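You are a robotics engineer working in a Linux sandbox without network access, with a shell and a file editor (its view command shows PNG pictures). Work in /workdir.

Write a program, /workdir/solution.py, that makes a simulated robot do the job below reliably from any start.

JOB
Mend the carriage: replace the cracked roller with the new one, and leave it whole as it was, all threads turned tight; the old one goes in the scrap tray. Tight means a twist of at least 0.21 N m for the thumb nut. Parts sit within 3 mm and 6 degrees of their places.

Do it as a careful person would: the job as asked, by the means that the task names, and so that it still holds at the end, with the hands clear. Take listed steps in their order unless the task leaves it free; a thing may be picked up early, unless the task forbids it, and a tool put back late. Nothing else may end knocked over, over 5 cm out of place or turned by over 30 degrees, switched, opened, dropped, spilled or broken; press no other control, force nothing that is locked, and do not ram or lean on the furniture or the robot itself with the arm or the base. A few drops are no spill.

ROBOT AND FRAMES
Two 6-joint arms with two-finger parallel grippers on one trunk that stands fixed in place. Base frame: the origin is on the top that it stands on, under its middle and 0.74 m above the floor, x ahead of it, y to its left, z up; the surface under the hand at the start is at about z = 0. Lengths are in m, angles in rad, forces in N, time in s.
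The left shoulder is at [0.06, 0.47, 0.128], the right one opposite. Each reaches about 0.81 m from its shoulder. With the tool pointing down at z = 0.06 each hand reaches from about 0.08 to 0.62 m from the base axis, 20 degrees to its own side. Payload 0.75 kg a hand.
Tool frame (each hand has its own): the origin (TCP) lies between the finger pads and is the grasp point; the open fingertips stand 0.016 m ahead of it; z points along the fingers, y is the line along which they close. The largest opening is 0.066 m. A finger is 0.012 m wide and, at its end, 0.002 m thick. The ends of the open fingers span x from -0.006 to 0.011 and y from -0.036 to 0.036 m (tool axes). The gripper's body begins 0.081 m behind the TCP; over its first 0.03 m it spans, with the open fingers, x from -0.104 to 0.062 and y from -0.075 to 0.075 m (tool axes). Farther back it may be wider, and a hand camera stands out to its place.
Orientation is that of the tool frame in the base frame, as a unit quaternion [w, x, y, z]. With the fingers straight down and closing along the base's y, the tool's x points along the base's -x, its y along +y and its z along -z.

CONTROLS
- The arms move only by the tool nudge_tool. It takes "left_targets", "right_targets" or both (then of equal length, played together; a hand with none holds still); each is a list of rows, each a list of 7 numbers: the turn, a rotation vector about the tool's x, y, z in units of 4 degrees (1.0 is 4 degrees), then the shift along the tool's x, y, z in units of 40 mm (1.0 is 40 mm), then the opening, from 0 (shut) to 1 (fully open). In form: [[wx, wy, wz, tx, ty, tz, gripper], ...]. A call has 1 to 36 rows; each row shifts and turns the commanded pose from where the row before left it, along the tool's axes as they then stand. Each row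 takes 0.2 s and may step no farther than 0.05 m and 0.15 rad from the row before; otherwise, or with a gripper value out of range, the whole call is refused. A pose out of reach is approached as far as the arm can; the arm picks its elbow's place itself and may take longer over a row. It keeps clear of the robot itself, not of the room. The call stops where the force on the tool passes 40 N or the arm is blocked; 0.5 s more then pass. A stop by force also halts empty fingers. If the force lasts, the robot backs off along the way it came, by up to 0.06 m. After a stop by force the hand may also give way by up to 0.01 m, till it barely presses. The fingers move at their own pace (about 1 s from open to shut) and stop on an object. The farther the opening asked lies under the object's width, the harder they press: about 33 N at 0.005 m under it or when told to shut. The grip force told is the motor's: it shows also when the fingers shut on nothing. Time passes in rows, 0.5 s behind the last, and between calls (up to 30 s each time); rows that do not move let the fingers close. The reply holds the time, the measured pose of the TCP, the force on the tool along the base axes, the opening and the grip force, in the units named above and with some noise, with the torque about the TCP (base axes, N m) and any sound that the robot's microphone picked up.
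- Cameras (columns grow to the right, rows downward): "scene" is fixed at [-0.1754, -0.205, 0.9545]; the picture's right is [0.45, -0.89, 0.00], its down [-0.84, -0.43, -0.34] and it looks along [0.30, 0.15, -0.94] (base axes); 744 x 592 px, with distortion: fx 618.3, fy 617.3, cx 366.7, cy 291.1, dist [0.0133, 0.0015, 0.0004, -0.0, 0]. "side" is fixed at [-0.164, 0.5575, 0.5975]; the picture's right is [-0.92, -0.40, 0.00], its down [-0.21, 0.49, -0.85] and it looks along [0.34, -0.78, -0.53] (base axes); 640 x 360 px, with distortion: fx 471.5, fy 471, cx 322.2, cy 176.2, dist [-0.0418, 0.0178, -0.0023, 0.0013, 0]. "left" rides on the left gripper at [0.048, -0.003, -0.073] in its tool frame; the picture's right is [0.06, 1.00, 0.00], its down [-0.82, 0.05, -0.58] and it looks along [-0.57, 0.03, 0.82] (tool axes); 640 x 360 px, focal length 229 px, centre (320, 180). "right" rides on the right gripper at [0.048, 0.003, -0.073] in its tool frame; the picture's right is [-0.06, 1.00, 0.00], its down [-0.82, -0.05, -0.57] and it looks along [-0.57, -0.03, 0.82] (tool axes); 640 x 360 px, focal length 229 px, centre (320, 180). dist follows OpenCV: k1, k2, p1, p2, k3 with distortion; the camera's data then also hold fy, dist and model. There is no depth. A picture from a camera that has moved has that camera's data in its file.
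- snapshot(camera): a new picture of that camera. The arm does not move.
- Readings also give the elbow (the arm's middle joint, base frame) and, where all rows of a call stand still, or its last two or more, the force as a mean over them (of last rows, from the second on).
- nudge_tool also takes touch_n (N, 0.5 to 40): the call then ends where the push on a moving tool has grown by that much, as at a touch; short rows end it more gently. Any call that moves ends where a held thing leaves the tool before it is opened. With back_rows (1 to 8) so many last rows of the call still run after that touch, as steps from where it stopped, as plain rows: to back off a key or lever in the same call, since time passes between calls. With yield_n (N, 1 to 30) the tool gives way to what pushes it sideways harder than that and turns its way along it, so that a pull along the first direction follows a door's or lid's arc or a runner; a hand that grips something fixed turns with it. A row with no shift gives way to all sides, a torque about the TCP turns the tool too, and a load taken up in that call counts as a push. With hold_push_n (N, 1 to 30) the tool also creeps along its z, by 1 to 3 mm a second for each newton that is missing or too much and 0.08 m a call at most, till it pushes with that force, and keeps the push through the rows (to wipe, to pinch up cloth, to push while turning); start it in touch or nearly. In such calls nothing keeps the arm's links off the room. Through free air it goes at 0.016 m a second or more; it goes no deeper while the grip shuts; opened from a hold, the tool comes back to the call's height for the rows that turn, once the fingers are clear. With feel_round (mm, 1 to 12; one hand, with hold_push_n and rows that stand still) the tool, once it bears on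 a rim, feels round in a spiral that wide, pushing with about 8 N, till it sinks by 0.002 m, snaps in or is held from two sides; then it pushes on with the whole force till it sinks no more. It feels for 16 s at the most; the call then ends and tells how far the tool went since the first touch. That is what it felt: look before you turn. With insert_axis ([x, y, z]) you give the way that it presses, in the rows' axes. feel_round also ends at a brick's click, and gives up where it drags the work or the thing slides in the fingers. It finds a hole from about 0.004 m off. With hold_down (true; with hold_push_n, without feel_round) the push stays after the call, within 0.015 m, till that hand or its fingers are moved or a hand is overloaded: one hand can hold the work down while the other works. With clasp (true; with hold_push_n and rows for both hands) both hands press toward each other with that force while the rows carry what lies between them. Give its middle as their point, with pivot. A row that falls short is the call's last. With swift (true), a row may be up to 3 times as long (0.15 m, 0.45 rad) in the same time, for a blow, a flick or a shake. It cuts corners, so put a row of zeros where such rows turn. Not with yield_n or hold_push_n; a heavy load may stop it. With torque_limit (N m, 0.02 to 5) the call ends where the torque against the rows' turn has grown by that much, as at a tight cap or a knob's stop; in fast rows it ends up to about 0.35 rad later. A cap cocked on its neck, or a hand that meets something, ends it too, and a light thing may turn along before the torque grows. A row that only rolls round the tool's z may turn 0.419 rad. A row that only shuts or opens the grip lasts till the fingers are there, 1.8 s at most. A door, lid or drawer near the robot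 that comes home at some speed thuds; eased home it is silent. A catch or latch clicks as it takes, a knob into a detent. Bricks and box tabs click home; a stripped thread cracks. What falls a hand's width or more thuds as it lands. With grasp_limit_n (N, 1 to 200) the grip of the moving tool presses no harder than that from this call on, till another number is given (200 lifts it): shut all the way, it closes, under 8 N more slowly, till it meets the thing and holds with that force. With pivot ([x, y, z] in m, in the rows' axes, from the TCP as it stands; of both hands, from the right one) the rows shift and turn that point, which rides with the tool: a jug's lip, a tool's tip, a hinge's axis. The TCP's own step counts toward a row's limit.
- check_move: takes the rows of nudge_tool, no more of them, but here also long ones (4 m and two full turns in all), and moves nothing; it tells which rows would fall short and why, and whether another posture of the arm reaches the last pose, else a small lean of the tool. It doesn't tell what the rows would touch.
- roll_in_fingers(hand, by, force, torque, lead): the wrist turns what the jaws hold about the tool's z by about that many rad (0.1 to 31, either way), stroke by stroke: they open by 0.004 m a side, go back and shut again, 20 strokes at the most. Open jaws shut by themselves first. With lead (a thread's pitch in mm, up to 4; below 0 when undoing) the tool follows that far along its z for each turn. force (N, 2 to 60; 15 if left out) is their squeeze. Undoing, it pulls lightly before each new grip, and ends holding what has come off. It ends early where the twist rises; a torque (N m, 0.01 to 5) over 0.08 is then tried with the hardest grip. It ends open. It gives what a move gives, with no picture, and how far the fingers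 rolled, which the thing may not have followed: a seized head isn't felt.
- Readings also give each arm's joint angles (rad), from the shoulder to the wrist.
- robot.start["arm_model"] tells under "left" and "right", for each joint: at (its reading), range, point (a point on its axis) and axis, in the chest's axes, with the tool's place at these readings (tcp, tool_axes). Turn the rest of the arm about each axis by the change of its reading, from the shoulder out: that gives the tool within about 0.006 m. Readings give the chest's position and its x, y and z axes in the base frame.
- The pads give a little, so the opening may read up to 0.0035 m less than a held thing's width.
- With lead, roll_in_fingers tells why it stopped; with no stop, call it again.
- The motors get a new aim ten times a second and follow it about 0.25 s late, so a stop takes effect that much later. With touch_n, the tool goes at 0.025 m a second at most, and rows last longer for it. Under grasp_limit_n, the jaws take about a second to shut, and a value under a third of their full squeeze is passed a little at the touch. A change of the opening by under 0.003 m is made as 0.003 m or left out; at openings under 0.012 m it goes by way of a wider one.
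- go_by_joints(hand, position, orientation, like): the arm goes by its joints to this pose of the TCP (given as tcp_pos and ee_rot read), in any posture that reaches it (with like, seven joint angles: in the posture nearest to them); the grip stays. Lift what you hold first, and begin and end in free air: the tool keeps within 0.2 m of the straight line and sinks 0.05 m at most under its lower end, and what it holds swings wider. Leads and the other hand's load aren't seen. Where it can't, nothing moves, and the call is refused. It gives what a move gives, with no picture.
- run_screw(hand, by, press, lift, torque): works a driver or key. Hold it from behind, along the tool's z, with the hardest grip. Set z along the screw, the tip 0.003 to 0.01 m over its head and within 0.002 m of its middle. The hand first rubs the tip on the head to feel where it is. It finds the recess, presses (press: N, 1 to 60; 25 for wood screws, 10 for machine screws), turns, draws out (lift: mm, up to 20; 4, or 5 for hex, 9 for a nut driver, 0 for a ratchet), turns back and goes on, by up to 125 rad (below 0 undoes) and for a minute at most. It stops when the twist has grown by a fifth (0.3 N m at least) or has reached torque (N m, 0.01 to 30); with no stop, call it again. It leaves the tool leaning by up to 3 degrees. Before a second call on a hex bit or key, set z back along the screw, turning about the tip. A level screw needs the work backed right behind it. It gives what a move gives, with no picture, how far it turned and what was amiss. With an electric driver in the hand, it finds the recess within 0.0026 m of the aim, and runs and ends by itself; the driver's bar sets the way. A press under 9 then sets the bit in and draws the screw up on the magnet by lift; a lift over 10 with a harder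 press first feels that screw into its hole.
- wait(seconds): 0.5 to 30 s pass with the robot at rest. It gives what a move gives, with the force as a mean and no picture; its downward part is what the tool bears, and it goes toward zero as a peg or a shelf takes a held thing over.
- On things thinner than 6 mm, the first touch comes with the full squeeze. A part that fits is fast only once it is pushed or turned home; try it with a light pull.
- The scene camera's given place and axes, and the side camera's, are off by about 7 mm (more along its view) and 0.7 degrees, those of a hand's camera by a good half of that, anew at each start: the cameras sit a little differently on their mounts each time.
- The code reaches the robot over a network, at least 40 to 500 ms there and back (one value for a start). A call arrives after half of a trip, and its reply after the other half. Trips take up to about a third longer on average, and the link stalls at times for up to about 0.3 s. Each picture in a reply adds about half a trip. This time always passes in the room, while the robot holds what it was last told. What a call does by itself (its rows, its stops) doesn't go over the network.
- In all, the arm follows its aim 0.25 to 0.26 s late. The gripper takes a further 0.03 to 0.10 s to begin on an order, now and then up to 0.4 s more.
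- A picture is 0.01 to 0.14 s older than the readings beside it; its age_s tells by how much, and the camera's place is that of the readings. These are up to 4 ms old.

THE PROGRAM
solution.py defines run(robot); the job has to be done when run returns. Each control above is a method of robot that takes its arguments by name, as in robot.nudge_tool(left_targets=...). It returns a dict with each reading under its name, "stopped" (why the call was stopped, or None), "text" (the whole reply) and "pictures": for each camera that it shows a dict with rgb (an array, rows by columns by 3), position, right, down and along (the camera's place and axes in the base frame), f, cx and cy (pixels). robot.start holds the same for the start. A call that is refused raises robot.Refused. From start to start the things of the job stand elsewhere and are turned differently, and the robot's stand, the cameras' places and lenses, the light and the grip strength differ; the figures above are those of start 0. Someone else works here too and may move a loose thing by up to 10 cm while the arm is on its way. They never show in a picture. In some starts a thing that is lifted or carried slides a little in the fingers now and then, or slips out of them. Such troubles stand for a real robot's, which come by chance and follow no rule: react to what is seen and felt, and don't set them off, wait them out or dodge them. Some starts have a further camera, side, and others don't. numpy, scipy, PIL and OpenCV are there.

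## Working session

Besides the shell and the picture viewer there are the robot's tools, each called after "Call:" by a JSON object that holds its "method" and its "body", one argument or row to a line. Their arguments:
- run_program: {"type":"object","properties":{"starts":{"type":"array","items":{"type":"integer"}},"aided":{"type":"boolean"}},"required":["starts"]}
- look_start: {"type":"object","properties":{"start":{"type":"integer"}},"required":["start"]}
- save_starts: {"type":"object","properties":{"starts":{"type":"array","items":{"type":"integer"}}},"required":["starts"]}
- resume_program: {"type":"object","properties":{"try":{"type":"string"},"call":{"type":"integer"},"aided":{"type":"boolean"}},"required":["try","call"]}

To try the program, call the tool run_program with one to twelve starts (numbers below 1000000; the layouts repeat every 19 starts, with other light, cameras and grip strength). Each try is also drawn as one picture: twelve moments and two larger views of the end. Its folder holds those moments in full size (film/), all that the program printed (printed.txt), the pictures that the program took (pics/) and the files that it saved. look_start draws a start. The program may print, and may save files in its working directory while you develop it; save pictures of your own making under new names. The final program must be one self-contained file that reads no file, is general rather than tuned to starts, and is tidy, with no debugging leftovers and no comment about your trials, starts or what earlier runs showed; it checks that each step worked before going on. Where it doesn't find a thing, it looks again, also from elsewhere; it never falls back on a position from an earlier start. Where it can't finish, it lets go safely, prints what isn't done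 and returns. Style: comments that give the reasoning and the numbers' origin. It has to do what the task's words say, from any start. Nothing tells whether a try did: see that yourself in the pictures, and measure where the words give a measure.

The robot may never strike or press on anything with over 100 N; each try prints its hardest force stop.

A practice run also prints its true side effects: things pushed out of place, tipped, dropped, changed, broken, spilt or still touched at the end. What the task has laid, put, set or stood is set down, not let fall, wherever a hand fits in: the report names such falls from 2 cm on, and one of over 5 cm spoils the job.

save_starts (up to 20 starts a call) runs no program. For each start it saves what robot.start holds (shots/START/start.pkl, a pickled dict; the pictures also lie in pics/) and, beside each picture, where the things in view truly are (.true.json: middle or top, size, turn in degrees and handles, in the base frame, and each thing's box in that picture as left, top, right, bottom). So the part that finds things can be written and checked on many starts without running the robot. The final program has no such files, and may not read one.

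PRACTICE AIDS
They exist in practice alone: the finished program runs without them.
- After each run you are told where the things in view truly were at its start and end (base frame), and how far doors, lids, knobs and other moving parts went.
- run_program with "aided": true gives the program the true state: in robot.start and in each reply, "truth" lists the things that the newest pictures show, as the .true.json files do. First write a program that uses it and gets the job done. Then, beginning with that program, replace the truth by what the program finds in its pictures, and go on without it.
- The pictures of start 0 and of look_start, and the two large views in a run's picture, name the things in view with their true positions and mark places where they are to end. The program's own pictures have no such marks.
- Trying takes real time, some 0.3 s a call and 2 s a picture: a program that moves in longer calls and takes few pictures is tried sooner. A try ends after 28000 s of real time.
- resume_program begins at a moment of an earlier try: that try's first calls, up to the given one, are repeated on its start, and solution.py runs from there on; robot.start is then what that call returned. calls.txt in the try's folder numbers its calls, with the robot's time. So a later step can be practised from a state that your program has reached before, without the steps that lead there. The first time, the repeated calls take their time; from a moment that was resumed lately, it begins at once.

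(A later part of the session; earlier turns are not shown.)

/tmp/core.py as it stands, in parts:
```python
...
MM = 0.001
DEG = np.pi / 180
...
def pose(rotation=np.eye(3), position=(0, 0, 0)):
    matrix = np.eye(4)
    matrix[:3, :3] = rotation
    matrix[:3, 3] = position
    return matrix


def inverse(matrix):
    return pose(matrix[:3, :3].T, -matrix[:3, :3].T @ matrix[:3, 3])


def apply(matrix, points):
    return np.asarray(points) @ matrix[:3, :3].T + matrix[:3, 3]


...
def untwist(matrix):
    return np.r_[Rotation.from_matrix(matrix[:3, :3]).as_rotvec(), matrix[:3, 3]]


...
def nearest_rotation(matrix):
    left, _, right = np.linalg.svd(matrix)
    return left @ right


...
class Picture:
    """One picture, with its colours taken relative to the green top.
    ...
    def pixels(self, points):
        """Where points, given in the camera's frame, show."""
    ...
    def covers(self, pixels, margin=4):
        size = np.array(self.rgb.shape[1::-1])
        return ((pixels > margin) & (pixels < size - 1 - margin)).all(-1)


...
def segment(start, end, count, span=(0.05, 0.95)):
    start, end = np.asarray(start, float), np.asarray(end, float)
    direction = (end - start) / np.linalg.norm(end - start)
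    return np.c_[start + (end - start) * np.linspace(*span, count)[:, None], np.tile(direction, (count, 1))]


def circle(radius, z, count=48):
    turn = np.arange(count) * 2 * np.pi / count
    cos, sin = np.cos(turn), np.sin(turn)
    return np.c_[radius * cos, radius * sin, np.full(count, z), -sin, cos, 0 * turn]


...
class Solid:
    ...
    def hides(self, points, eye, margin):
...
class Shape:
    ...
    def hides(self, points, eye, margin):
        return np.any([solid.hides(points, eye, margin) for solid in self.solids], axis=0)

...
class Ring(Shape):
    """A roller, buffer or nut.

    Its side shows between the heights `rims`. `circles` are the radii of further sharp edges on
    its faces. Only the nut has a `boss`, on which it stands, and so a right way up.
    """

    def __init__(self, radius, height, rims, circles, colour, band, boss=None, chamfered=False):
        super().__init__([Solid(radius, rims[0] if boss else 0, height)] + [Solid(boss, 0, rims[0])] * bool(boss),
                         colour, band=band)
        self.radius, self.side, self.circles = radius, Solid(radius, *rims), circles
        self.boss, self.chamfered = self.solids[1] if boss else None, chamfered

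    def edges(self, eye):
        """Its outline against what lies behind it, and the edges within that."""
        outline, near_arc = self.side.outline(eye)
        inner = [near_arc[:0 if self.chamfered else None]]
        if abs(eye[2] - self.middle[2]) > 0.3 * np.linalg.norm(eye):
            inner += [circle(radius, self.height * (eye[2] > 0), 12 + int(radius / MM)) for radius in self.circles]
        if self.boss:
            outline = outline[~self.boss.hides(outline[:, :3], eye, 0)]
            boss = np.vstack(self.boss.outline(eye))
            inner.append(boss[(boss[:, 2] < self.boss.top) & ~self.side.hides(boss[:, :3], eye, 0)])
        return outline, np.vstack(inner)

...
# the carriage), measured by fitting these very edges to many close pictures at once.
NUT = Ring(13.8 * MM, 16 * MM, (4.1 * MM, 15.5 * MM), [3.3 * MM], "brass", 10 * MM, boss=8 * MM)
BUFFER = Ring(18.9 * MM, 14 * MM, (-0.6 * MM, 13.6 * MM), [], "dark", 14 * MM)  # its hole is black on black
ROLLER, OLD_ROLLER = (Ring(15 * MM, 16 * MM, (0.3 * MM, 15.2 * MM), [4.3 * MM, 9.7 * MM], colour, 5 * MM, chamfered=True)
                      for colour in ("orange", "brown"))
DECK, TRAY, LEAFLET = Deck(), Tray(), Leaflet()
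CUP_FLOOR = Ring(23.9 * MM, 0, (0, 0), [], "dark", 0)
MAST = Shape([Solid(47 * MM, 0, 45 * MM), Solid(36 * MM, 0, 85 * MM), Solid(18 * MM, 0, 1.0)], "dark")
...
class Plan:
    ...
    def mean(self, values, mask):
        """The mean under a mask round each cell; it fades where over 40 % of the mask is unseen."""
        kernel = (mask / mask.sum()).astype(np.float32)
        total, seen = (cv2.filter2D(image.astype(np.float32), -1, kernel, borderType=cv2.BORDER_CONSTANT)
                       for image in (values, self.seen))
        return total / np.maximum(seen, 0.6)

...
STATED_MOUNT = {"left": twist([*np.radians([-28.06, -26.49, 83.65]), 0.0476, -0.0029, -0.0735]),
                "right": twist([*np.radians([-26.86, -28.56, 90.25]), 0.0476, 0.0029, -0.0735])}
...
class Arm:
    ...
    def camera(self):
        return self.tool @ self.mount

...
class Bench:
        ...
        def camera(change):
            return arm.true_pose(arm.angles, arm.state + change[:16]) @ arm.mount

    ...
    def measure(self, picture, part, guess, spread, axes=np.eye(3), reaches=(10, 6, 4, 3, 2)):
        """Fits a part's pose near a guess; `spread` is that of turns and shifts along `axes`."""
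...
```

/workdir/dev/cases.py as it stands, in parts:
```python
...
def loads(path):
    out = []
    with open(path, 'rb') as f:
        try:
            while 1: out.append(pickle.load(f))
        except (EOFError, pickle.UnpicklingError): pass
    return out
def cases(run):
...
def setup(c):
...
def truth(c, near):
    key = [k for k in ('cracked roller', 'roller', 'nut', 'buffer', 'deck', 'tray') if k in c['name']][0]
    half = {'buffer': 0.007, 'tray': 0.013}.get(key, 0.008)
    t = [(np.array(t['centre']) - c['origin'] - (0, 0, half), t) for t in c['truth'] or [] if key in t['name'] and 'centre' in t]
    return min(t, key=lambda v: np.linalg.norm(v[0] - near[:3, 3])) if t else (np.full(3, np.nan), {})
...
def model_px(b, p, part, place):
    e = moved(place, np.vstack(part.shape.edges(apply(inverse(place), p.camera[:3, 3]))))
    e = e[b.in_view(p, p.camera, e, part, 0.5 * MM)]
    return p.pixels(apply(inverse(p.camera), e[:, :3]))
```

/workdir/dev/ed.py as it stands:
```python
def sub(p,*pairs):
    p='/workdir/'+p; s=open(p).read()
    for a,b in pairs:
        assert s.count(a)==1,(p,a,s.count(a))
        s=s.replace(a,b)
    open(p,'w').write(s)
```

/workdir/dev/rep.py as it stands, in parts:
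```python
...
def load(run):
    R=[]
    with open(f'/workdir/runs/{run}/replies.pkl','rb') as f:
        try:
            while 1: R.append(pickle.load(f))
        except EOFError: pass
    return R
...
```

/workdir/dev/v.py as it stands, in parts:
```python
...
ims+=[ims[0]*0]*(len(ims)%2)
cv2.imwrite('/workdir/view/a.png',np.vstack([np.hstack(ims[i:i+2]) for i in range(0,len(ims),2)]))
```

```bash
cd /workdir; cat > /tmp/m1.py <<'E'
import sys; sys.path.insert(0,'/workdir/dev')
from cases import *
np.set_printoptions(precision=2)
import glob
for n in range(19):
    try: s=pickle.load(open(f'/workdir/shots/{n}/start.pkl','rb'))
    except Exception as e: print(n,'none'); continue
    out=[]
    for side in ('left','right'):
        w,x,y,z=s[side+'_ee_rot']; T=pose(Rotation.from_quat([x,y,z,w]).as_matrix(), s[side+'_tcp_pos'])
        M=inverse(T)@Picture(s['pictures'][side]).given_pose
        d=untwist(inverse(STATED_MOUNT[side])@M)
        out+= [np.degrees(d[:3]), d[3:]*1000, s['pictures'][side]['f']]
    print(n,*out)
print(s['left_ee_rot'], s['left_tcp_pos'], {k:v for k,v in s['pictures']['left'].items() if k!='rgb'})
R=loads('/workdir/runs/011_start13/replies.pkl')
print([ (r[0], list(r[2].keys())) for r in R[1:6] if r[0]=='snapshot'][:1])
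E
python3 /tmp/m1.py; grep -h mount runs/011_*/log.txt | awk '{$1="";$2="";print}' | head -50
```

```text
0 [-0.04 -0.02 -0.04] [ 0.08 -0.42 -0.28] 229.3 [0.02 0.01 0.04] [ 0.15  0.08 -0.17] 229.3
1 [ 0.04 -0.05  0.04] [ 0.13 -0.5  -0.35] 229.3 [-0.    0.03  0.06] [-0.24  0.47 -0.16] 229.3
2 [-0.04 -0.05 -0.1 ] [0.37 0.28 0.31] 229.3 [-0.09 -0.03 -0.01] [-0.07 -0.16 -0.22] 229.3
3 [-0.04  0.12  0.09] [-0.12  0.14  0.1 ] 229.3 [0.01 0.09 0.  ] [-0.18 -0.23 -0.38] 229.3
4 [ 0.03 -0.03  0.1 ] [ 0.34 -0.24  0.34] 229.3 [ 0.09 -0.01  0.01] [-0.55 -0.19  0.13] 229.3
5 [-0.01  0.1   0.02] [ 0.11 -0.28 -0.04] 229.3 [-0.07  0.07  0.06] [0.2  0.03 0.06] 229.3
6 [ 0.02 -0.11 -0.07] [-0.26 -0.02  0.02] 229.3 [-0.03 -0.1  -0.  ] [-0.02 -0.23 -0.35] 229.3
7 [-0.02  0.18 -0.02] [0.43 0.34 0.13] 229.3 [0.03 0.06 0.07] [-0.15 -0.14  2.49] 229.3
8 [-0.01  0.12 -0.06] [ 0.42 -0.31 -0.33] 229.3 [ 0.04  0.05 -0.03] [-0.17 -0.02 -0.23] 229.3
9 [-0.11  0.08  0.03] [-0.43  0.05 -0.05] 229.3 [-0.16  0.04 -0.02] [ 0.32 -0.11 -0.65] 229.3
10 [ 0.04  0.03 -0.02] [-0.29  0.42  0.29] 229.3 [ 0.01 -0.   -0.03] [-0.03 -0.3  -0.56] 229.3
11 [0.05 0.06 0.06] [-0.33 -0.18 -0.5 ] 229.3 [-0.05 -0.03 -0.05] [ 0.8   0.   -0.22] 229.3
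12 none
13 [-0.    0.06 -0.05] [ 0.02 -0.28  6.6 ] 229.3 [ 0.01  0.07 -0.02] [ 0.    0.19 -0.11] 229.3
14 [ 0.12 -0.02 -0.05] [0.38 0.39 0.16] 229.3 [ 0.05  0.04 -0.09] [-0.24 -0.51 -0.43] 229.3
15 [-0.01  0.04 -0.01] [-0.36 -0.02  0.02] 229.3 [ 0.06  0.03 -0.09] [ 0.2   0.06 -0.26] 229.3
16 [ 0.09 -0.05  0.03] [ 0.7  -0.03  2.04] 229.3 [ 0.09 -0.1   0.07] [-0.42 -0.04 -0.36] 229.3
17 [-0.05  0.09 -0.09] [-0.29 -0.47 -0.41] 229.3 [-0.02  0.01 -0.03] [ 0.51  0.53 -0.33] 229.3
18 [ 0.01  0.09 -0.1 ] [-0.38  0.36  0.22] 229.3 [-0.01  0.1  -0.03] [ 0.16 -0.73 -0.37] 229.3
[-0.008, 0.003, 1.0, 0.009] [0.3313, 0.123, 0.2649] {'position': array([0.29, 0.12, 0.34]), 'right': array([-0.06,  1.  ,  0.02]), 'down': array([0.83, 0.04, 0.56]), 'along': array([ 0.56,  0.05, -0.83]), 'f': 229.3, 'cx': 320.0, 'cy': 180.0, 'age_s': 0.119}
[('snapshot', ['stopped', 'text', 'taken', 'truth', 'pictures'])]
  mount left True [-1.6 1. 4.5]
  mount right True [ 3.2 0.9 -5.3]
  mount left True [-1.6 1. 4.4]
  mount right True [ 3.2 1. -5.3]
  ! nudge_tool {'torque_limit': 0.18} -> stopped in row 11 (right hand): the torque grew by the amount asked; the commanded pose is now the measured one {}
  ! nudge_tool {'torque_limit': 0.18} -> stopped in row 12 (left hand): the torque grew by the amount asked; the commanded pose is now the measured one {}
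  mount left True [ 3.7 3.2 -4.8]
  mount right True [-0.3 -3.1 4.6]
  mount left True [ 3.7 3.2 -4.8]
  mount right True [-0.3 -3.1 4.6]
  ! nudge_tool {'torque_limit': 0.18} -> stopped in row 11 (right hand): the torque grew by the amount asked; the commanded pose is now the measured one {}
  ! nudge_tool {'torque_limit': 0.18} -> stopped in row 11 (left hand): the torque grew by the amount asked; the commanded pose is now the measured one {}
  mount left True [-2.1 1. 4.9]
  mount right True [-1.7 0.4 2.5]
  mount left True [-2.1 1. 4.9]
  mount right True [-1.6 0.4 2.5]
  ! nudge_tool {'torque_limit': 0.18} -> stopped in row 10 (right hand): the torque grew by the amount asked; the commanded pose is now the measured one {}
  ! nudge_tool {'torque_limit': 0.18} -> stopped in row 12 (left hand): the torque grew by the amount asked; the commanded pose is now the measured one {}
  mount left True [ 6.4 -4.2 -7.8]
  mount right True [-5.2 -4.1 0.7]
  mount left True [ 6.4 -4.3 -7.7]
  mount right True [-5.2 -4. 0.7]
  mount left True [-6.3 -0.8 0.9]
  mount right True [-0.6 -2.8 -5. ]
  mount left True [-6.3 -0.8 0.9]
  mount right True [-0.6 -2.8 -5. ]
  mount left True [-7.6 2. 7.2]
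  mount right True [ 1. -2.2 -2.6]
  mount left True [-7.6 2. 7.2]
  mount right True [ 1. -2.2 -2.6]
  ! nudge_tool {'torque_limit': 0.18} -> stopped in row 13 (right hand): the torque grew by the amount asked; the commanded pose is now the measured one {}
  ! nudge_tool {'torque_limit': 0.18} -> stopped in row 8 (left hand): the torque grew by the amount asked; the commanded pose is now the measured one {}
  mount left True [-5.1 -0.8 10. ]
  mount right True [-5.5 4.4 6.2]
  mount left True [-5.1 -0.8 10. ]
  mount right True [-5.6 4.4 6.3]
  ! nudge_tool {'torque_limit': 0.18} -> stopped in row 11 (right hand): the torque grew by the amount asked; the commanded pose is now the measured one {}
  ! nudge_tool {'torque_limit': 0.18} -> stopped in row 13 (left hand): the torque grew by the amount asked; the commanded pose is now the measured one {}
  mount left True [-2.9 2.6 0.9]
  mount right True [ 2.1 -5. -4.5]
  mount left True [-2.9 2.6 0.9]
  mount right True [ 2.1 -5. -4.5]
  ! nudge_tool {'torque_limit': 0.18} -> stopped in row 11 (right hand): the torque grew by the amount asked; the commanded pose is now the measured one {}
  ! nudge_tool {'torque_limit': 0.18} -> stopped in row 11 (left hand): the torque grew by the amount asked; the commanded pose is now the measured one {}
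  mount left True [ 1.3 0.5 -2.6]
  mount right True [-0.3 2.2 0.6]
  mount left True [ 1.2 0.5 -2.6]
  mount right True [-0.3 2.2 0.6]
  ! nudge_tool {'torque_limit': 0.18} -> stopped in row 11 (right hand): the torque grew by the amount asked; the commanded pose is now the measured one {}
  ! nudge_tool {'torque_limit': 0.18} -> stopped in row 12 (left hand): the torque grew by the amount asked; the commanded pose is now the measured one {}
```

```bash
cd /workdir; cat > /tmp/m2.py <<'E'
import sys; sys.path.insert(0,'/workdir/dev')
from cases import *
np.set_printoptions(precision=2)
for run in ('011_start13','011_start2'):
    R=loads(f'/workdir/runs/{run}/replies.pkl'); last=R[0][2]; D={'left':[],'right':[]}
    for name,kw,r in R:
        if 'left_tcp_pos' in r: last=r
        for side in D:
            if side in r.get('pictures',{}):
                w,x,y,z=last[side+'_ee_rot']; T=pose(Rotation.from_quat([x,y,z,w]).as_matrix(), last[side+'_tcp_pos'])
                p=r['pictures'][side]; G=pose(nearest_rotation(np.column_stack([p['right'],p['down'],p['along']])),p['position'])
                d=untwist(inverse(STATED_MOUNT[side])@inverse(T)@G); D[side].append(np.r_[np.degrees(d[:3]),d[3:]*1000])
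    for s in D: a=np.array(D[s]); print(run,s,len(a),'first',a[0],'med',np.median(a,0),'std',a.std(0), 'mad',1.48*np.median(abs(a-np.median(a,0)),0))
    del R
E
python3 /tmp/m2.py
```

```text
011_start13 left 31 first [-0.    0.06 -0.05  0.02 -0.28  6.6 ] med [-0.    0.06  0.02 -0.35 -0.07  6.85] std [0.05 0.04 0.03 0.17 0.23 0.2 ] mad [0.05 0.03 0.03 0.13 0.3  0.14]
011_start13 right 11 first [ 0.01  0.07 -0.02  0.    0.19 -0.11] med [ 0.02  0.03 -0.02 -0.2   0.18 -0.03] std [0.03 0.05 0.05 0.2  0.2  0.23] mad [0.03 0.07 0.04 0.23 0.25 0.17]
011_start2 left 47 first [-0.04 -0.05 -0.1   0.37  0.28  0.31] med [-0.04  0.05  0.01  0.29 -0.03 -0.02] std [0.05 0.07 0.06 0.19 0.26 0.25] mad [0.06 0.07 0.05 0.2  0.29 0.21]
011_start2 right 35 first [-0.09 -0.03 -0.01 -0.07 -0.16 -0.22] med [ 0.08 -0.03 -0.02  0.29 -0.23 -0.29] std [0.08 0.05 0.04 0.22 0.19 0.21] mad [0.05 0.04 0.04 0.22 0.17 0.18]
```

```bash
cd /workdir; cat > /tmp/n1.py <<'E'
import sys; sys.path.insert(0,'/workdir/dev')
from cases import *
import glob
allc=[]
for run in sorted(glob.glob('/workdir/runs/011_*')):
    run=os.path.basename(run)
    C=cases(run)
    for c in C:
        if 'nut' in c['name']:
            p,t=truth(c,c['guess'] if c['guess'] is not None else np.eye(4))
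            allc.append((run,c['n'],c['held'],t.get('tilt'),p*1000))
    del C
import collections
for r in allc:
    if r[3] is None or r[3]>8: print(r[0][4:],r[1],r[2],r[3],np.round(r[4]),end=' | ') if not (r[0]=='011_start9' and r[1]>545 and r[1]<750) else None
print(len(allc))
E
python3 /tmp/n1.py
```

```text
start1 79 False 180 [ -44. -200.    0.] | start1 83 False 180 [ -44. -200.    0.] | start1 85 False 180 [ -44. -200.    0.] | start1 87 False 180 [ -44. -200.    0.] | start1 94 True 179 [ -44. -198.   17.] | start1 97 True 89 [ -17. -178.   40.] | start1 103 False 90 [ -19. -178.    6.] | start1 105 False 90 [ -19. -178.    6.] | start1 111 True 91 [ -20. -179.   21.] | start1 113 True 10 [ -17. -178.   39.] | start14 84 False 90 [ -67. -153.   10.] | start14 86 False 90 [ -67. -153.   10.] | start14 90 False 90 [ -67. -153.   10.] | start14 92 False 90 [ -67. -153.   10.] | start14 94 False 90 [ -67. -153.   10.] | start14 97 False 90 [ -67. -153.   10.] | start14 99 False 90 [ -67. -153.   10.] | start14 103 False 90 [ -67. -153.   10.] | start14 111 False 90 [ -58. -152.   10.] | start14 115 False 90 [ -58. -152.   10.] | start14 118 False 90 [ -58. -152.   10.] | start14 120 False 90 [ -58. -152.   10.] | start14 125 False 90 [ -58. -152.   10.] | start14 127 False 90 [ -58. -152.   10.] | start14 138 False 90 [ -54. -159.   10.] | start14 140 False 90 [ -54. -159.   10.] | start14 143 False 90 [ -54. -159.   10.] | start14 147 False 90 [ -54. -159.   10.] | start14 149 False 90 [ -54. -159.   10.] | start14 153 False 90 [ -54. -159.   10.] | start14 159 False 90 [ -54. -159.   10.] | start14 164 False 90 [ -54. -159.   10.] | start14 166 False 90 [ -54. -159.   10.] | start3 160 False 180 [-115.  150.    0.] | start3 162 False 180 [-115.  150.    0.] | start3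 170 False 180 [-104.  143.    0.] | start3 440 False 180 [-104.  143.    0.] | start3 445 True 180 [-103.  145.   16.] | start3 450 False 180 [-111.  148.    0.] | start3 452 False 180 [-111.  148.    0.] | start3 457 True 180 [-110.  150.   15.] | start3 459 True 179 [-1. 71. 76.] | start3 462 True 179 [ 1. 70. 73.] | start3 464 True 179 [ 2. 69. 66.] | start3 468 False 156 [ 8. 70. 62.] | start3 470 False 156 [ 8. 70. 62.] | start3 472 False 156 [ 8. 70. 62.] | start3 477 True 156 [ 7. 72. 76.] | start3 479 True 160 [ 1. 72. 81.] | start3 485 True 159 [ 1. 74. 74.] | start3 495 True 160 [-1. 73. 66.] | start3 497 True 161 [ 0. 73. 74.] | start3 501 True 161 [ 1. 72. 73.] | start3 506 True 158 [ 0. 71. 67.] | start3 510 False 180 [ 0. 71. 57.] | start3 512 False 180 [ 0. 71. 57.] | start3 517 True 180 [ 0. 71. 71.] | start3 519 True 177 [-16. 181.  40.] | start3 525 False 180 [-17. 179.   0.] | start3 527 False 180 [-17. 179.   0.] | start3 538 True 180 [-18. 180.  16.] | start3 540 True 86 [-10. 173.  44.] | start3 546 False 90 [-17. 180.   6.] | start3 548 False 90 [-17. 180.   6.] | start3 554 True 90 [-17. 180.  21.] | start6 84 False 180 [ -67. -119.    0.] | start6 86 False 180 [ -67. -119.    0.] | start6 94 True 180 [ -66. -119.   14.] | start6 96 True 178 [ -39. -188.   43.] | start8 462 False 90 [98. 93.  6.] | start8 464 False 90 [98. 93.  6.] | start8 469 True 90 [98. 93. 21.] | start8 471 True 52 [-14. 175.  43.] | start9 166 False 180 [-135.  109.    0.] | start9 170 False 180 [-135.  109.    0.] | start9 172 False 180 [-135.  109.    0.] | start9 182 True 180 [-137.  108.   15.] | start9 185 True 87 [-19. 187.  40.] | start9 191 False 90 [-18. 187.   6.] | start9 193 False 90 [-18. 187.   6.] | start9 195 False 90 [-18. 187.   6.] | start9 203 True 90 [-18.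 187.  20.] | start9 443 False 180 [138. -52.   0.] | start9 446 False 180 [138. -52.   0.] | start9 452 False 180 [138. -52.   0.] | start9 454 False 180 [138. -52.   0.] | start9 456 False 180 [138. -52.   0.] | start9 458 False 180 [138. -52.   0.] | start9 462 False 180 [138. -52.   0.] | start9 464 False 180 [138. -52.   0.] | start9 466 False 180 [138. -52.   0.] | start9 472 False 180 [138. -52.   0.] | start9 475 False 180 [138. -52.   0.] | start9 488 False None [nan nan nan] | start9 490 False None [nan nan nan] | start9 501 True 180 [109. -30.  14.] | start9 503 True 179 [  4. -69.  83.] | start9 511 True 179 [  2. -69.  73.] | start9 514 True 180 [  1. -68.  73.] | start9 516 True 180 [  1. -68.  72.] | start9 521 True 179 [  1. -70.  72.] | start9 523 True 180 [ -1. -68.  69.] | start9 525 True 179 [  3. -70.  72.] | start9 534 True 179 [  2. -68.  74.] | start9 539 True 179 [  0. -68.  72.] | start9 541 True 179 [ -3. -69.  70.] | start9 751 True 180 [  2. -68.  69.] | start9 755 False 90 [-151.  -30.    6.] | start9 757 False 90 [-151.  -30.    6.] | start9 770 False 90 [-151.  -30.    6.] | 343
```

```bash
cd /workdir; cat > /tmp/n2.py <<'E'
import sys; sys.path.insert(0,'/workdir/dev')
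from cases import *
want=[('011_start1',85),('011_start1',94),('011_start1',105),('011_start1',111),('011_start1',113),('011_start3',440),('011_start3',445),('011_start3',462),('011_start9',172),('011_start9',182),('011_start9',501),('011_start9',511),('011_start14',86),('011_start14',140),('011_start6',86),('011_start8',464)]
ims=[]; cache={}
def crop(c):
    b,part,p=setup(c); pos,t=truth(c,c['guess'] if c['guess'] is not None else np.eye(4))
    u=p.pixels(apply(inverse(p.camera),pos+(0,0,.008))); d=np.linalg.norm(p.camera[:3,3]-pos); r=229*0.024/d*1.15
    k=300/(2*r); M=np.array([[k,0,150-k*u[0]],[0,k,150-k*u[1]]])
    im=cv2.warpAffine((255*(p.rgb[...,::-1]/255)**0.8).astype(np.uint8),M,(300,300),flags=cv2.INTER_CUBIC)
    cv2.putText(im,f"{c['run'][9:]}:{c['n']} t{t.get('tilt')} d{d*1000:.0f}",(3,15),0,0.5,(255,255,255),1); return im
for run,n in want:
    if run not in cache: cache={run:cases(run)}
    ims.append(crop([c for c in cache[run] if c['n']==n][0]))
for run in ('011_start2','011_start11'):
    C=[c for c in cases(run) if 'nut' in c['name']]
    ims+= [crop([c for c in C if c['held']][1]), crop([c for c in C if not c['held']][0])]
cv2.imwrite('/workdir/view/a.png',np.vstack([np.hstack(ims[i:i+5]) for i in range(0,20,5)]))
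E
python3 /tmp/n2.py
```

```text
(no output)
```

View /workdir/view/a.png

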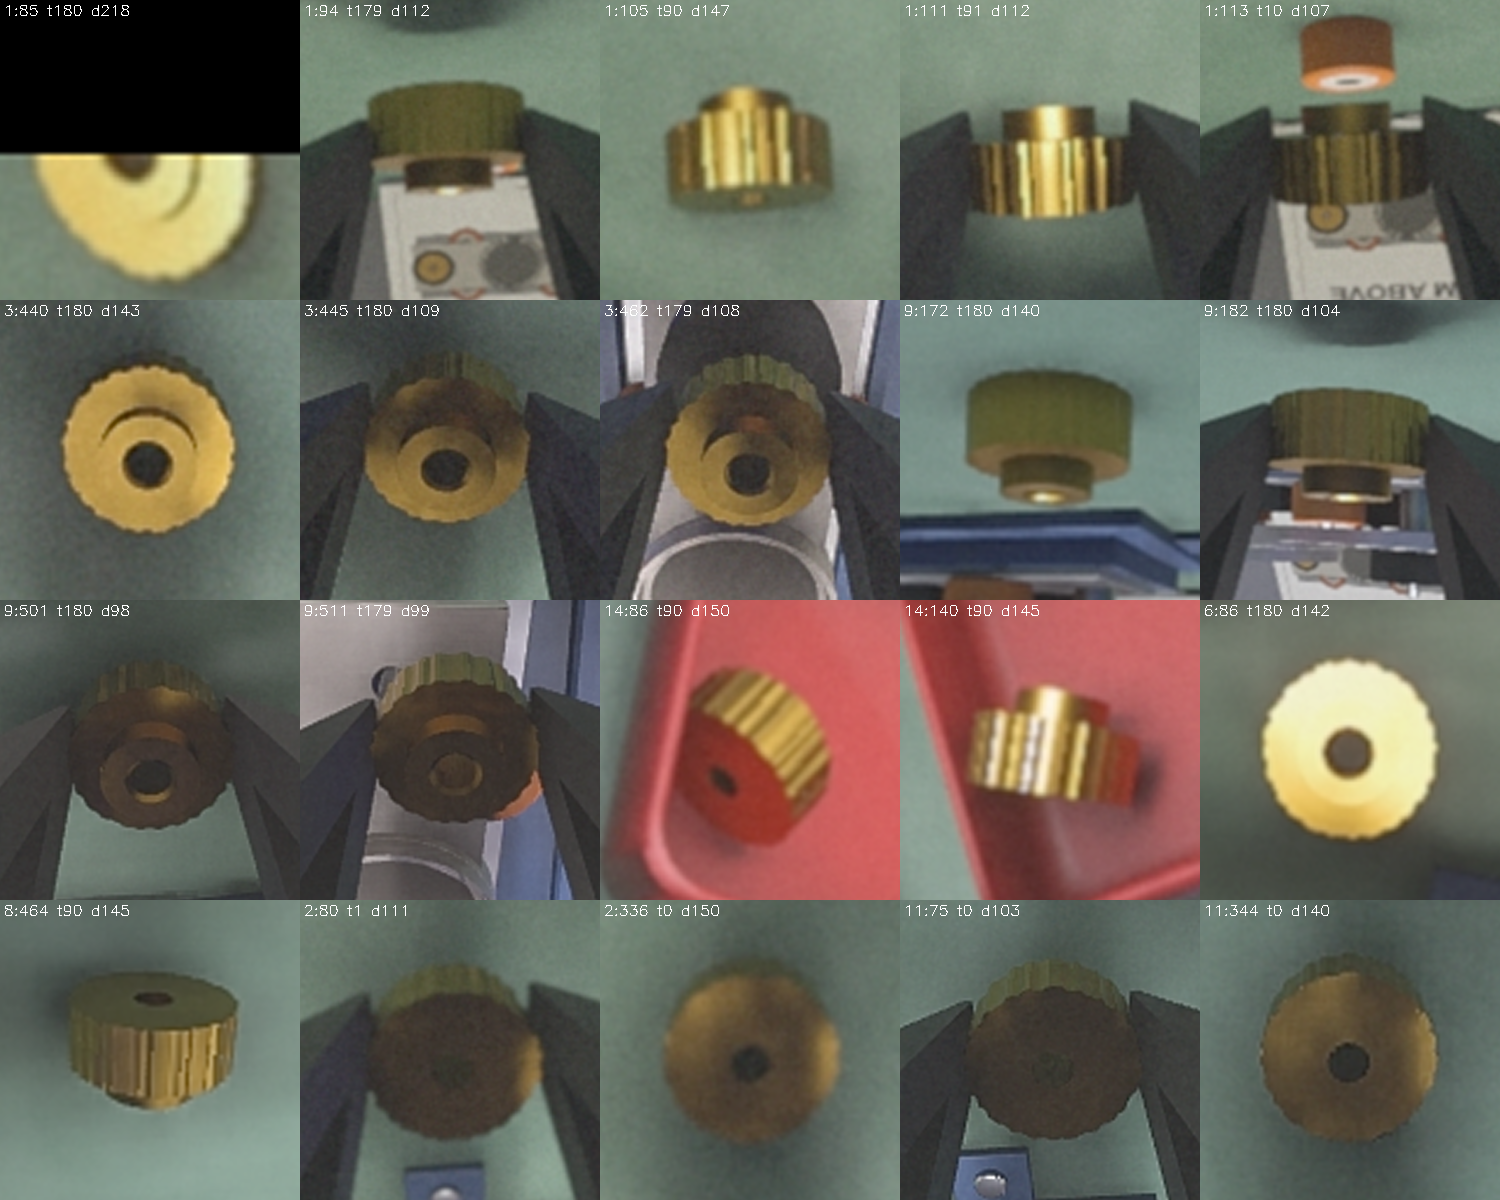

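```bash
cd /workdir; grep -H "left the tool\|slipped out" runs/0{07,08,09,10,11}_*/log.txt | grep -v INJECTED | sed 's/  */ /g' | cut -c1-200 | grep "left the tool"; echo; grep -c INJECTED runs/011_*/log.txt | tr '\n' ' '; echo; grep -H "SLID" runs/0{09,10,11}_*/log.txt | sed 's/  */ /g' | cut -c1-170 | grep -v "start9\|start14\|start13" | awk '{print $1,$2,$4,$5,$6}' | awk -F: '{print $1}' | sort | uniq -c
```

```text
runs/011_start1/log.txt:[286 634s] ! nudge_tool {} -> stopped in row 33 (left hand): the held thing left the tool; the commanded pose is now the measured one {}

runs/011_start1/log.txt:4 runs/011_start10/log.txt:2 runs/011_start11/log.txt:3 runs/011_start13/log.txt:0 runs/011_start14/log.txt:1 runs/011_start17/log.txt:2 runs/011_start18/log.txt:2 runs/011_start2/log.txt:4 runs/011_start3/log.txt:6 runs/011_start6/log.txt:5 runs/011_start8/log.txt:4 runs/011_start9/log.txt:4 
      1 runs/010_start15/log.txt
      5 runs/010_start16/log.txt
      1 runs/010_start4/log.txt
      6 runs/010_start7/log.txt
      5 runs/011_start1/log.txt
      2 runs/011_start10/log.txt
      3 runs/011_start11/log.txt
      1 runs/011_start17/log.txt
      2 runs/011_start18/log.txt
      2 runs/011_start2/log.txt
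      9 runs/011_start3/log.txt
      4 runs/011_start6/log.txt
      2 runs/011_start8/log.txtgrep: runs/007_*/log.txt: No such file or directory
grep: runs/008_*/log.txt: No such file or directory
grep: runs/009_*/log.txt: No such file or directory
grep: runs/009_*/log.txt: No such file or directory
```

```bash
cd /workdir; cat > /tmp/n3.py <<'E'
import sys; sys.path.insert(0,'/workdir/dev')
from cases import *
import glob
keep=[]
for run in sorted(glob.glob('/workdir/runs/011_*')):
    run=os.path.basename(run)
    if run.endswith('13'): continue
    C=cases(run); k=0
    for c in C:
        if 'nut' in c['name']:
            p,t=truth(c,c['guess'] if c['guess'] is not None else np.eye(4))
            if t.get('tilt') is None: continue
            if run.endswith('t9') and 520<c['n']<750 and c['n']%9: continue
            if t['tilt']<8:
                k+=1
                if k%3: continue
            c['true']=(p,t); keep.append(c)
    del C
pickle.dump(keep,open('/tmp/nutcases.pkl','wb')); print(len(keep)); print(keep[0]['true'])
E
python3 /tmp/n3.py
```

```text
162
(array([-0. , -0.2,  0. ]), {'name': 'thumb nut', 'centre': [0.146, -0.14, 0.008], 'size': [0.028, 0.028, 0.016], 'yaw': -146.0, 'tilt': 180, 'foot_top_z': [0.0, 0.016]})
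```

```bash
cd /workdir; cat > /tmp/n4.py <<'E'
import sys; sys.path.insert(0,'/workdir/dev')
from cases import *
import core
K=pickle.load(open('/tmp/nutcases.pkl','rb'))
S=[]
for c in K:
    p0,t=c['true']; b,part,p=setup(c)
    mid=p0+(0,0,.008)
    u=p.pixels(apply(inverse(p.camera),mid))
    if not p.covers(u,30) or np.linalg.norm(p.camera[:3,3]-mid)>0.17: continue
    tl=t['tilt']
    if tl<3 or tl>177: R=[np.eye(3) if tl<3 else np.diag([1.,-1,-1])]
    elif abs(tl-90)<3: R=Rotation.from_euler('ZY',np.c_[np.arange(0,360,15),np.full(24,90)],degrees=True).as_matrix()
    else: continue
    fits=[b.measure(p,part,pose(r,mid-r@NUT.middle),[1*DEG,1*DEG,8*DEG,2*MM,2*MM,0.7*MM],reaches=(6,4,3,2)) for r in R]
    f=max(fits,key=lambda f:f.share)
    S.append((c['run'],c['n'],tl,c['held'],f.pose,f.share))
    if tl>3: print(c['run'][9:],c['n'],tl,c['held'],round(f.share,2),(apply(f.pose,NUT.middle)-mid)*1000,end=' | ')
pickle.dump(S,open('/tmp/nutposes.pkl','wb'))
print([round(s[5],2) for s in S if s[2]<3])
E
python3 /tmp/n4.py
```

```text
1 87 180 False 0.76 [-1.2 -1.2 -0.8] | 1 94 179 True 0.61 [-2.1 -1.  -0.8] | 1 97 89 True 0.6 [-0.2 -0.4 -0.9] | 1 105 90 False 0.87 [ 0.8 -0.2  0.1] | 1 111 91 True 0.72 [ 1.  -0.1  0.7] | 14 86 90 False 0.75 [-0.3 -0.4 -0.8] | 14 92 90 False 0.73 [-0.  -0.1 -0.7] | 14 94 90 False 0.79 [-0.7 -0.7  0.2] | 14 97 90 False 0.63 [ 0.1 -0.6  0.3] | 14 99 90 False 0.6 [-2.  -3.7 -0.1] | 14 103 90 False 0.56 [-0.2 -0.9 -0.2] | 14 111 90 False 0.72 [-0.5 -0.3 -0.3] | 14 118 90 False 0.73 [-2.1  0.2 -1.3] | 14 120 90 False 0.74 [-0.1 -0.8 -1.1] | 14 127 90 False 0.51 [-4.1 -2.9  0. ] | 14 138 90 False 0.56 [ 1.   1.4 -0.1] | 14 140 90 False 0.86 [-0.7 -1.1  0.1] | 14 143 90 False 0.8 [ 0.1 -0.3 -1.2] | 14 149 90 False 0.58 [ 2.5 -2.9 -0.1] | 14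 166 90 False 0.61 [-0.1 -0.8 -0. ] | 3 162 180 False 0.74 [-5.6 -0.3 -0.4] | 3 440 180 False 0.69 [-0.1  0.4 -0.3] | 3 445 180 True 0.76 [-0.8  0.9 -0.2] | 3 452 180 False 0.73 [-0.4  0.9 -0.1] | 3 457 180 True 0.74 [-0.6  0.2  0.3] | 3 459 179 True 0.67 [-0.5  0.6  0. ] | 3 462 179 True 0.75 [-0.2  0.1 -0.3] | 3 464 179 True 0.76 [-0.3  0.4  0.1] | 3 510 180 False 0.67 [ 0.1 -0.6 -0.1] | 3 512 180 False 0.65 [-0.3 -0.5 -0. ] | 3 517 180 True 0.56 [-0.3 -0.4  0.7] | 3 525 180 False 0.8 [-0.3  1.   0. ] | 3 527 180 False 0.72 [ 0.5  1.8 -0.3] | 3 538 180 True 0.86 [ 1.   1.7 -1. ] | 3 548 90 False 0.79 [ 0.6 -0.2 -0. ] | 3 554 90 True 0.68 [-0.8 -1.8 -0.4] | 6 86 180 False 0.82 [0.1 0.1 0.9] | 6 94 180 True 0.62 [-0.8 -0.4 -0.3] | 6 96 178 True 0.65 [-1.4  0.9 -0.4] | 8 464 90 False 0.83 [1.5 0.4 0.5] | 8 469 90 True 0.87 [ 0.6  0.3 -0.6] | 9 172 180 False 0.78 [-2.3  0.6 -0.2] | 9 182 180 True 0.73 [-2.   1.4  0.2] | 9 193 90 False 0.76 [-0.7  0.1 -0.3] | 9 195 90 False 0.86 [ 0.2  1.1 -0.6] | 9 203 90 True 0.78 [-0.8  0.9 -1.3] | 9 446 180 False 0.78 [-2.4  0.8 -0.7] | 9 452 180 False 0.72 [-1.   0.5 -0.3] | 9 454 180 False 0.65 [ 0.  -0.2 -0.2] | 9 456 180 False 0.55 [-1.5 -0.1 -0.4] | 9 458 180 False 0.7 [-0.6 -0.1 -0.7] | 9 462 180 False 0.6 [-0.7  0.4 -0.6] | 9 464 180 False 0.64 [ 0.  -0.  -0.2] | 9 466 180 False 0.35 [-1.8  2.   0.1] | 9 475 180 False 0.72 [-1.6  0.8  0. ] | 9 501 180 True 0.59 [-0.8  0.3 -0.4] | 9 503 179 True 0.65 [-0.4 -0.6 -0.6] | 9 511 179 True 0.68 [-0.7 -0.2 -0.9] | 9 514 180 True 0.68 [ 0.2 -0.6 -0.8] | 9 516 180 True 0.64 [-0.3 -0.6 -0.3] | 9 567 179 True 0.58 [-0.6 -0.5 -0.1] | 9 585 179 True 0.66 [-0.4 -0.4 -1. ] | 9 594 180 True 0.74 [ 0.1 -0.5 -0.3] | 9 612 180 True 0.68 [-0.5 -0.8 -0.3] | 9 621 179 True 0.65 [-0.9  0.3 -0.8] | 9 751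 180 True 0.66 [-0.5 -1.1 -0.4] | [np.float64(0.93), np.float64(0.77), np.float64(0.8), np.float64(0.87), np.float64(0.85), np.float64(0.87), np.float64(0.92), np.float64(0.89), np.float64(0.93), np.float64(0.92), np.float64(0.97), np.float64(0.9), np.float64(0.85), np.float64(0.9), np.float64(0.93), np.float64(0.85), np.float64(0.93), np.float64(0.83), np.float64(0.97), np.float64(0.97), np.float64(0.88), np.float64(0.77), np.float64(0.89), np.float64(0.85), np.float64(0.89), np.float64(0.85), np.float64(0.92), np.float64(0.93), np.float64(0.89), np.float64(0.82), np.float64(0.89), np.float64(0.85), np.float64(0.79), np.float64(0.85), np.float64(0.9), np.float64(0.98), np.float64(0.94), np.float64(0.95), np.float64(0.87), np.float64(0.92), np.float64(0.94), np.float64(0.93), np.float64(0.92), np.float64(0.92), np.float64(1.0), np.float64(0.92), np.float64(0.98), np.float64(0.97), np.float64(0.95), np.float64(0.92), np.float64(0.9), np.float64(0.84), np.float64(0.92)]
```

```bash
cd /workdir; cat > /tmp/n5.py <<'E'
import sys; sys.path.insert(0,'/workdir/dev')
from cases import *
K={(c['run'],c['n']):c for c in pickle.load(open('/tmp/nutcases.pkl','rb'))}
S=[s for s in pickle.load(open('/tmp/nutposes.pkl','rb')) if s[2]>3 and s[5]>0.6]
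S=S[::max(1,len(S)//20)][:24]; ims=[]
for run,n,tl,held,T,share in S:
    c=K[run,n]; b,part,p=setup(c); pos=apply(T,NUT.middle)
    u=p.pixels(apply(inverse(p.camera),pos)); d=np.linalg.norm(p.camera[:3,3]-pos); r=229*0.02/d*1.1
    k=260/(2*r); M=np.array([[k,0,130-k*u[0]],[0,k,130-k*u[1]]])
    im=cv2.warpAffine((255*(p.rgb[...,::-1]/255)**0.7).astype(np.uint8),M,(260,260),flags=cv2.INTER_CUBIC)
    for v in model_px(b,p,part,T): cv2.circle(im,tuple(np.round(M@np.r_[v,1]).astype(int)),1,(255,0,0),-1)
    cv2.putText(im,f"{run[9:]}:{n} t{tl} {share:.2f}",(3,15),0,0.5,(255,255,255),1); ims.append(im)
ims+=[ims[0]*0]*(-len(ims)%6)
cv2.imwrite('/workdir/view/a.png',np.vstack([np.hstack(ims[i:i+6]) for i in range(0,len(ims),6)]))
E
python3 /tmp/n5.py
```

```text
(no output)
```

View /workdir/view/a.png

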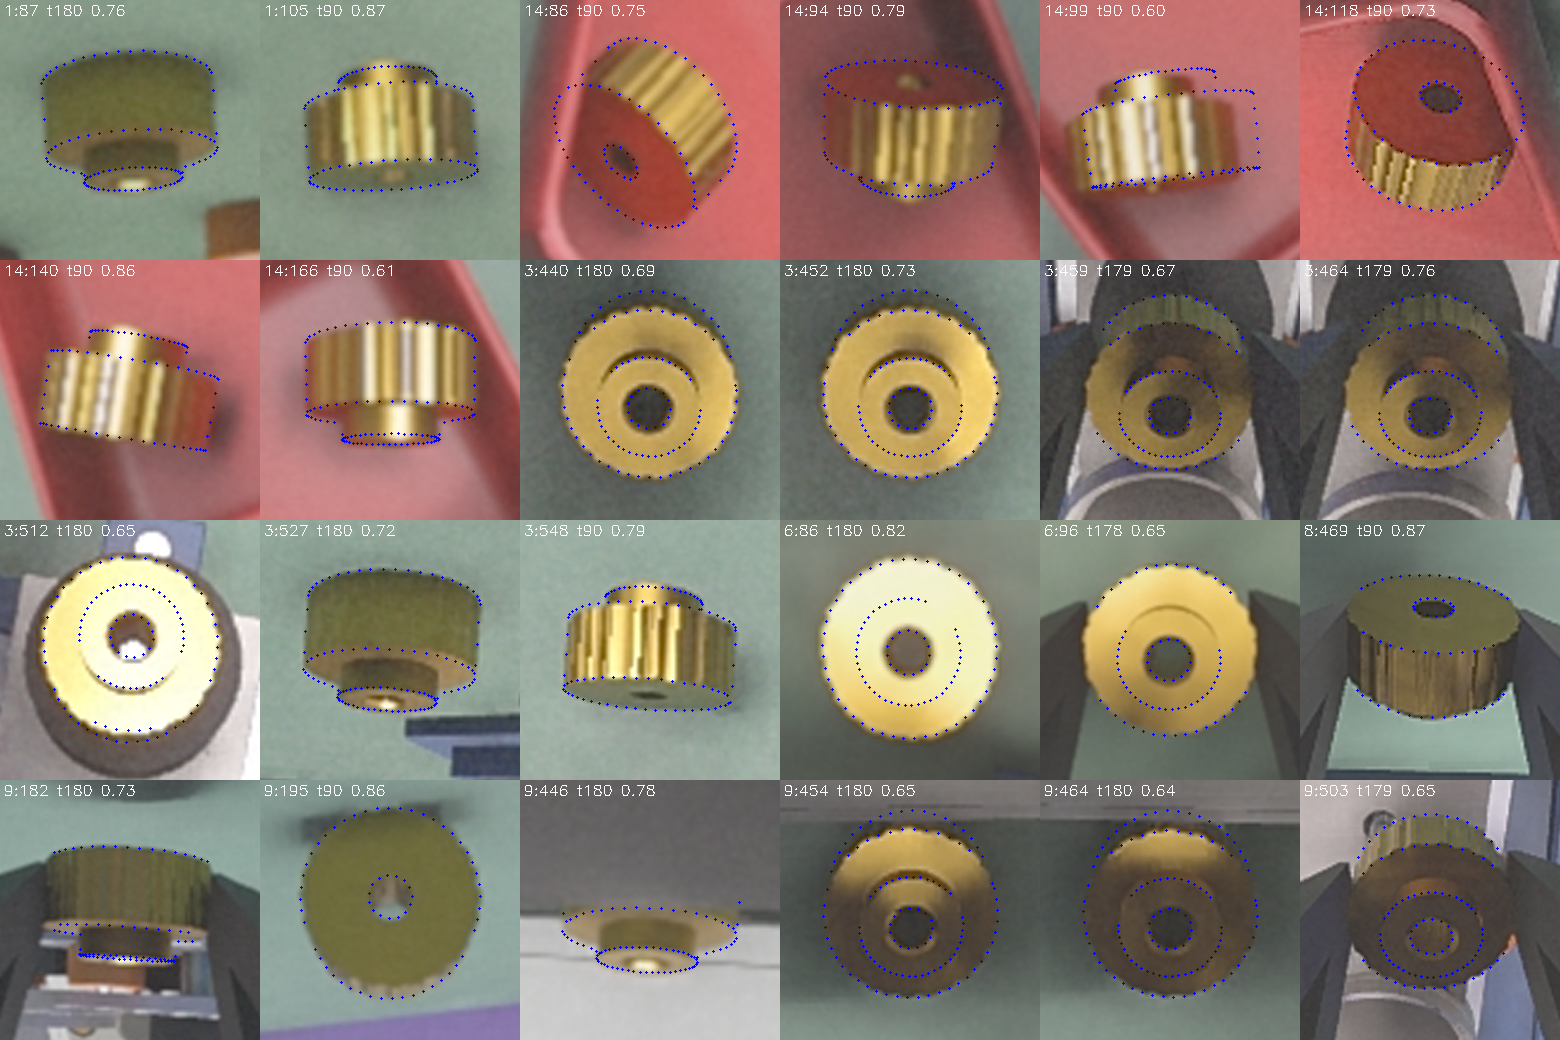

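```bash
cd /workdir; cat dev/ed.py; python3 - <<'E'
import sys; sys.path.insert(0,'dev')
from ed import sub
sub('src/30_shapes.py',
('''            inner += [circle(radius, self.height * (eye[2] > 0), 12 + int(radius / MM)) for radius in self.circles]
        if self.boss:
            outline = outline[~self.boss.hides(outline[:, :3], eye, 0)]
            boss = np.vstack(self.boss.outline(eye))
            inner.append(boss[(boss[:, 2] < self.boss.top) & ~self.side.hides(boss[:, :3], eye, 0)])
''','''            z, radii = (self.height, self.circles[0]) if eye[2] > 0 else (0, self.circles[-1])
            inner += [circle(radius, z, 28 if self.boss else 18) for radius in radii]
        if self.boss:
            # Brass on brass hardly shows, so the boss counts only where it stands out beside the head.
            boss = self.boss.outline(eye)[0]
            outline = np.vstack([outline[~self.boss.hides(2 * outline[:, :3] - eye, eye, 0)],
                                 boss[~self.side.hides(2 * boss[:, :3] - eye, eye, 0)]])
'''),
('''`circles` are the radii of further sharp edges on
    its faces. Only''','''`circles` are the radii of further sharp edges on
    its upper and its lower face. Only'''),
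('[3.3 * MM], "brass", 10 * MM, boss=8 * MM)','[[3.3 * MM], [3.6 * MM]], "brass", 10 * MM, boss=7.5 * MM)'),
('13.6 * MM), [], "dark"','13.6 * MM), [[]], "dark"'),
('[4.3 * MM, 9.7 * MM], colour','[[4.3 * MM, 9.7 * MM]], colour'),
('(0, 0), [], "dark", 0)','(0, 0), [[]], "dark", 0)'),
('''    direction = (end - start) / np.linalg.norm(end - start)''','''    direction = (end - start) / (np.linalg.norm(end - start) + 1e-12)'''),
)
E
cat > /tmp/n6.py <<'E'
import sys; sys.path.insert(0,'/workdir/dev')
from cases import *
import core
K={(c['run'],c['n']):c for c in pickle.load(open('/tmp/nutcases.pkl','rb'))}
S=[s for s in pickle.load(open('/tmp/nutposes.pkl','rb')) if s[5]>0.55]
D=[(s,)+setup(K[s[0],s[1]]) for s in S]
def ev(P,sel):
    sh=Ring(P['r']*MM,16*MM,(P['lo']*MM,P['hi']*MM),[[P['h1']*MM],[P['h2']*MM]],'brass',.01,boss=P['b']*MM); out=[]
    for s,b,part,p in D:
        if sel(s[2]):
            part.shape=sh; out.append(b.measure(p,part,s[4],[1*DEG,1*DEG,4*DEG,2*MM,2*MM,1*MM],reaches=(3,2)).share)
    return np.mean(out)
P=dict(r=13.8,lo=4.1,hi=15.5,h1=3.3,h2=3.6,b=7.5)
up=lambda t:t<3; down=lambda t:t>170; side=lambda t:80<t<100
for k,vals,sels in (('h2',[3.0,3.3,3.6,3.9,4.2],[down]),('b',[7,7.25,7.5,7.75],[down,side]),('lo',[3.8,4.1,4.4,4.7,5.0],[up,down,side]),('hi',[15.2,15.5,15.8,16],[up,down,side]),('r',[13.6,13.8,14],[up,down,side]),('h1',[3,3.3,3.6],[up])):
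    sc=np.array([[ev({**P,k:v},s) for s in sels] for v in vals]); P[k]=vals[sc.sum(1).argmax()]
    print(k,vals,np.round(sc.T*100,1).tolist())
print(P)
E
python3 /tmp/n6.py
```

```text
def sub(p,*pairs):
    p='/workdir/'+p; s=open(p).read()
    for a,b in pairs:
        assert s.count(a)==1,(p,a,s.count(a))
        s=s.replace(a,b)
    open(p,'w').write(s)
h2 [3.0, 3.3, 3.6, 3.9, 4.2] [[66.9, 73.8, 73.8, 72.3, 74.6]]
b [7, 7.25, 7.5, 7.75] [[73.4, 73.7, 74.6, 76.1], [71.5, 73.5, 76.4, 77.8]]
lo [3.8, 4.1, 4.4, 4.7, 5.0] [[90.2, 89.9, 89.6, 89.1, 87.7], [70.0, 76.1, 80.0, 82.7, 83.8], [74.7, 77.8, 82.0, 81.1, 78.9]]
hi [15.2, 15.5, 15.8, 16] [[82.4, 89.1, 92.2, 93.5], [83.6, 82.7, 82.2, 81.5], [75.2, 81.1, 84.5, 84.2]]
r [13.6, 13.8, 14] [[93.1, 93.5, 92.4], [79.3, 81.5, 81.4], [84.3, 84.2, 83.2]]
h1 [3, 3.3, 3.6] [[86.2, 93.5, 73.7]]
{'r': 13.8, 'lo': 4.7, 'hi': 16, 'h1': 3.3, 'h2': 4.2, 'b': 7.75}
```

```bash
cd /workdir; sed -i "s/^P=dict.*/P=dict(r=13.8,lo=4.7,hi=15.9,h1=3.3,h2=4.2,b=7.75)/; s/^for k,vals,sels in .*/for k,vals,sels in (('b',[7.6,7.8,8,8.2],[down,side]),('h2',[3.3,3.6,3.9,4.1,4.3,4.5],[down]),('lo',[4.4,4.7,5.0,5.2],[up,down,side]),('hi',[15.7,15.9,16.1],[up,down,side]),('h1',[3.1,3.2,3.3,3.4],[up])):/" /tmp/n6.py; python3 /tmp/n6.py
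```

```text
b [7.6, 7.8, 8, 8.2] [[81.8, 82.0, 82.2, 82.1], [83.9, 84.7, 84.7, 84.3]]
h2 [3.3, 3.6, 3.9, 4.1, 4.3, 4.5] [[74.0, 77.7, 80.6, 82.4, 80.4, 73.5]]
lo [4.4, 4.7, 5.0, 5.2] [[93.3, 93.1, 92.3, 91.7], [78.9, 82.4, 84.4, 84.9], [82.3, 84.7, 84.7, 82.4]]
hi [15.7, 15.9, 16.1] [[90.3, 92.3, 93.2], [84.5, 84.4, 84.1], [82.8, 84.7, 83.7]]
h1 [3.1, 3.2, 3.3, 3.4] [[90.7, 92.0, 92.3, 92.2]]
{'r': 13.8, 'lo': 5.0, 'hi': 15.9, 'h1': 3.3, 'h2': 4.1, 'b': 8}
```

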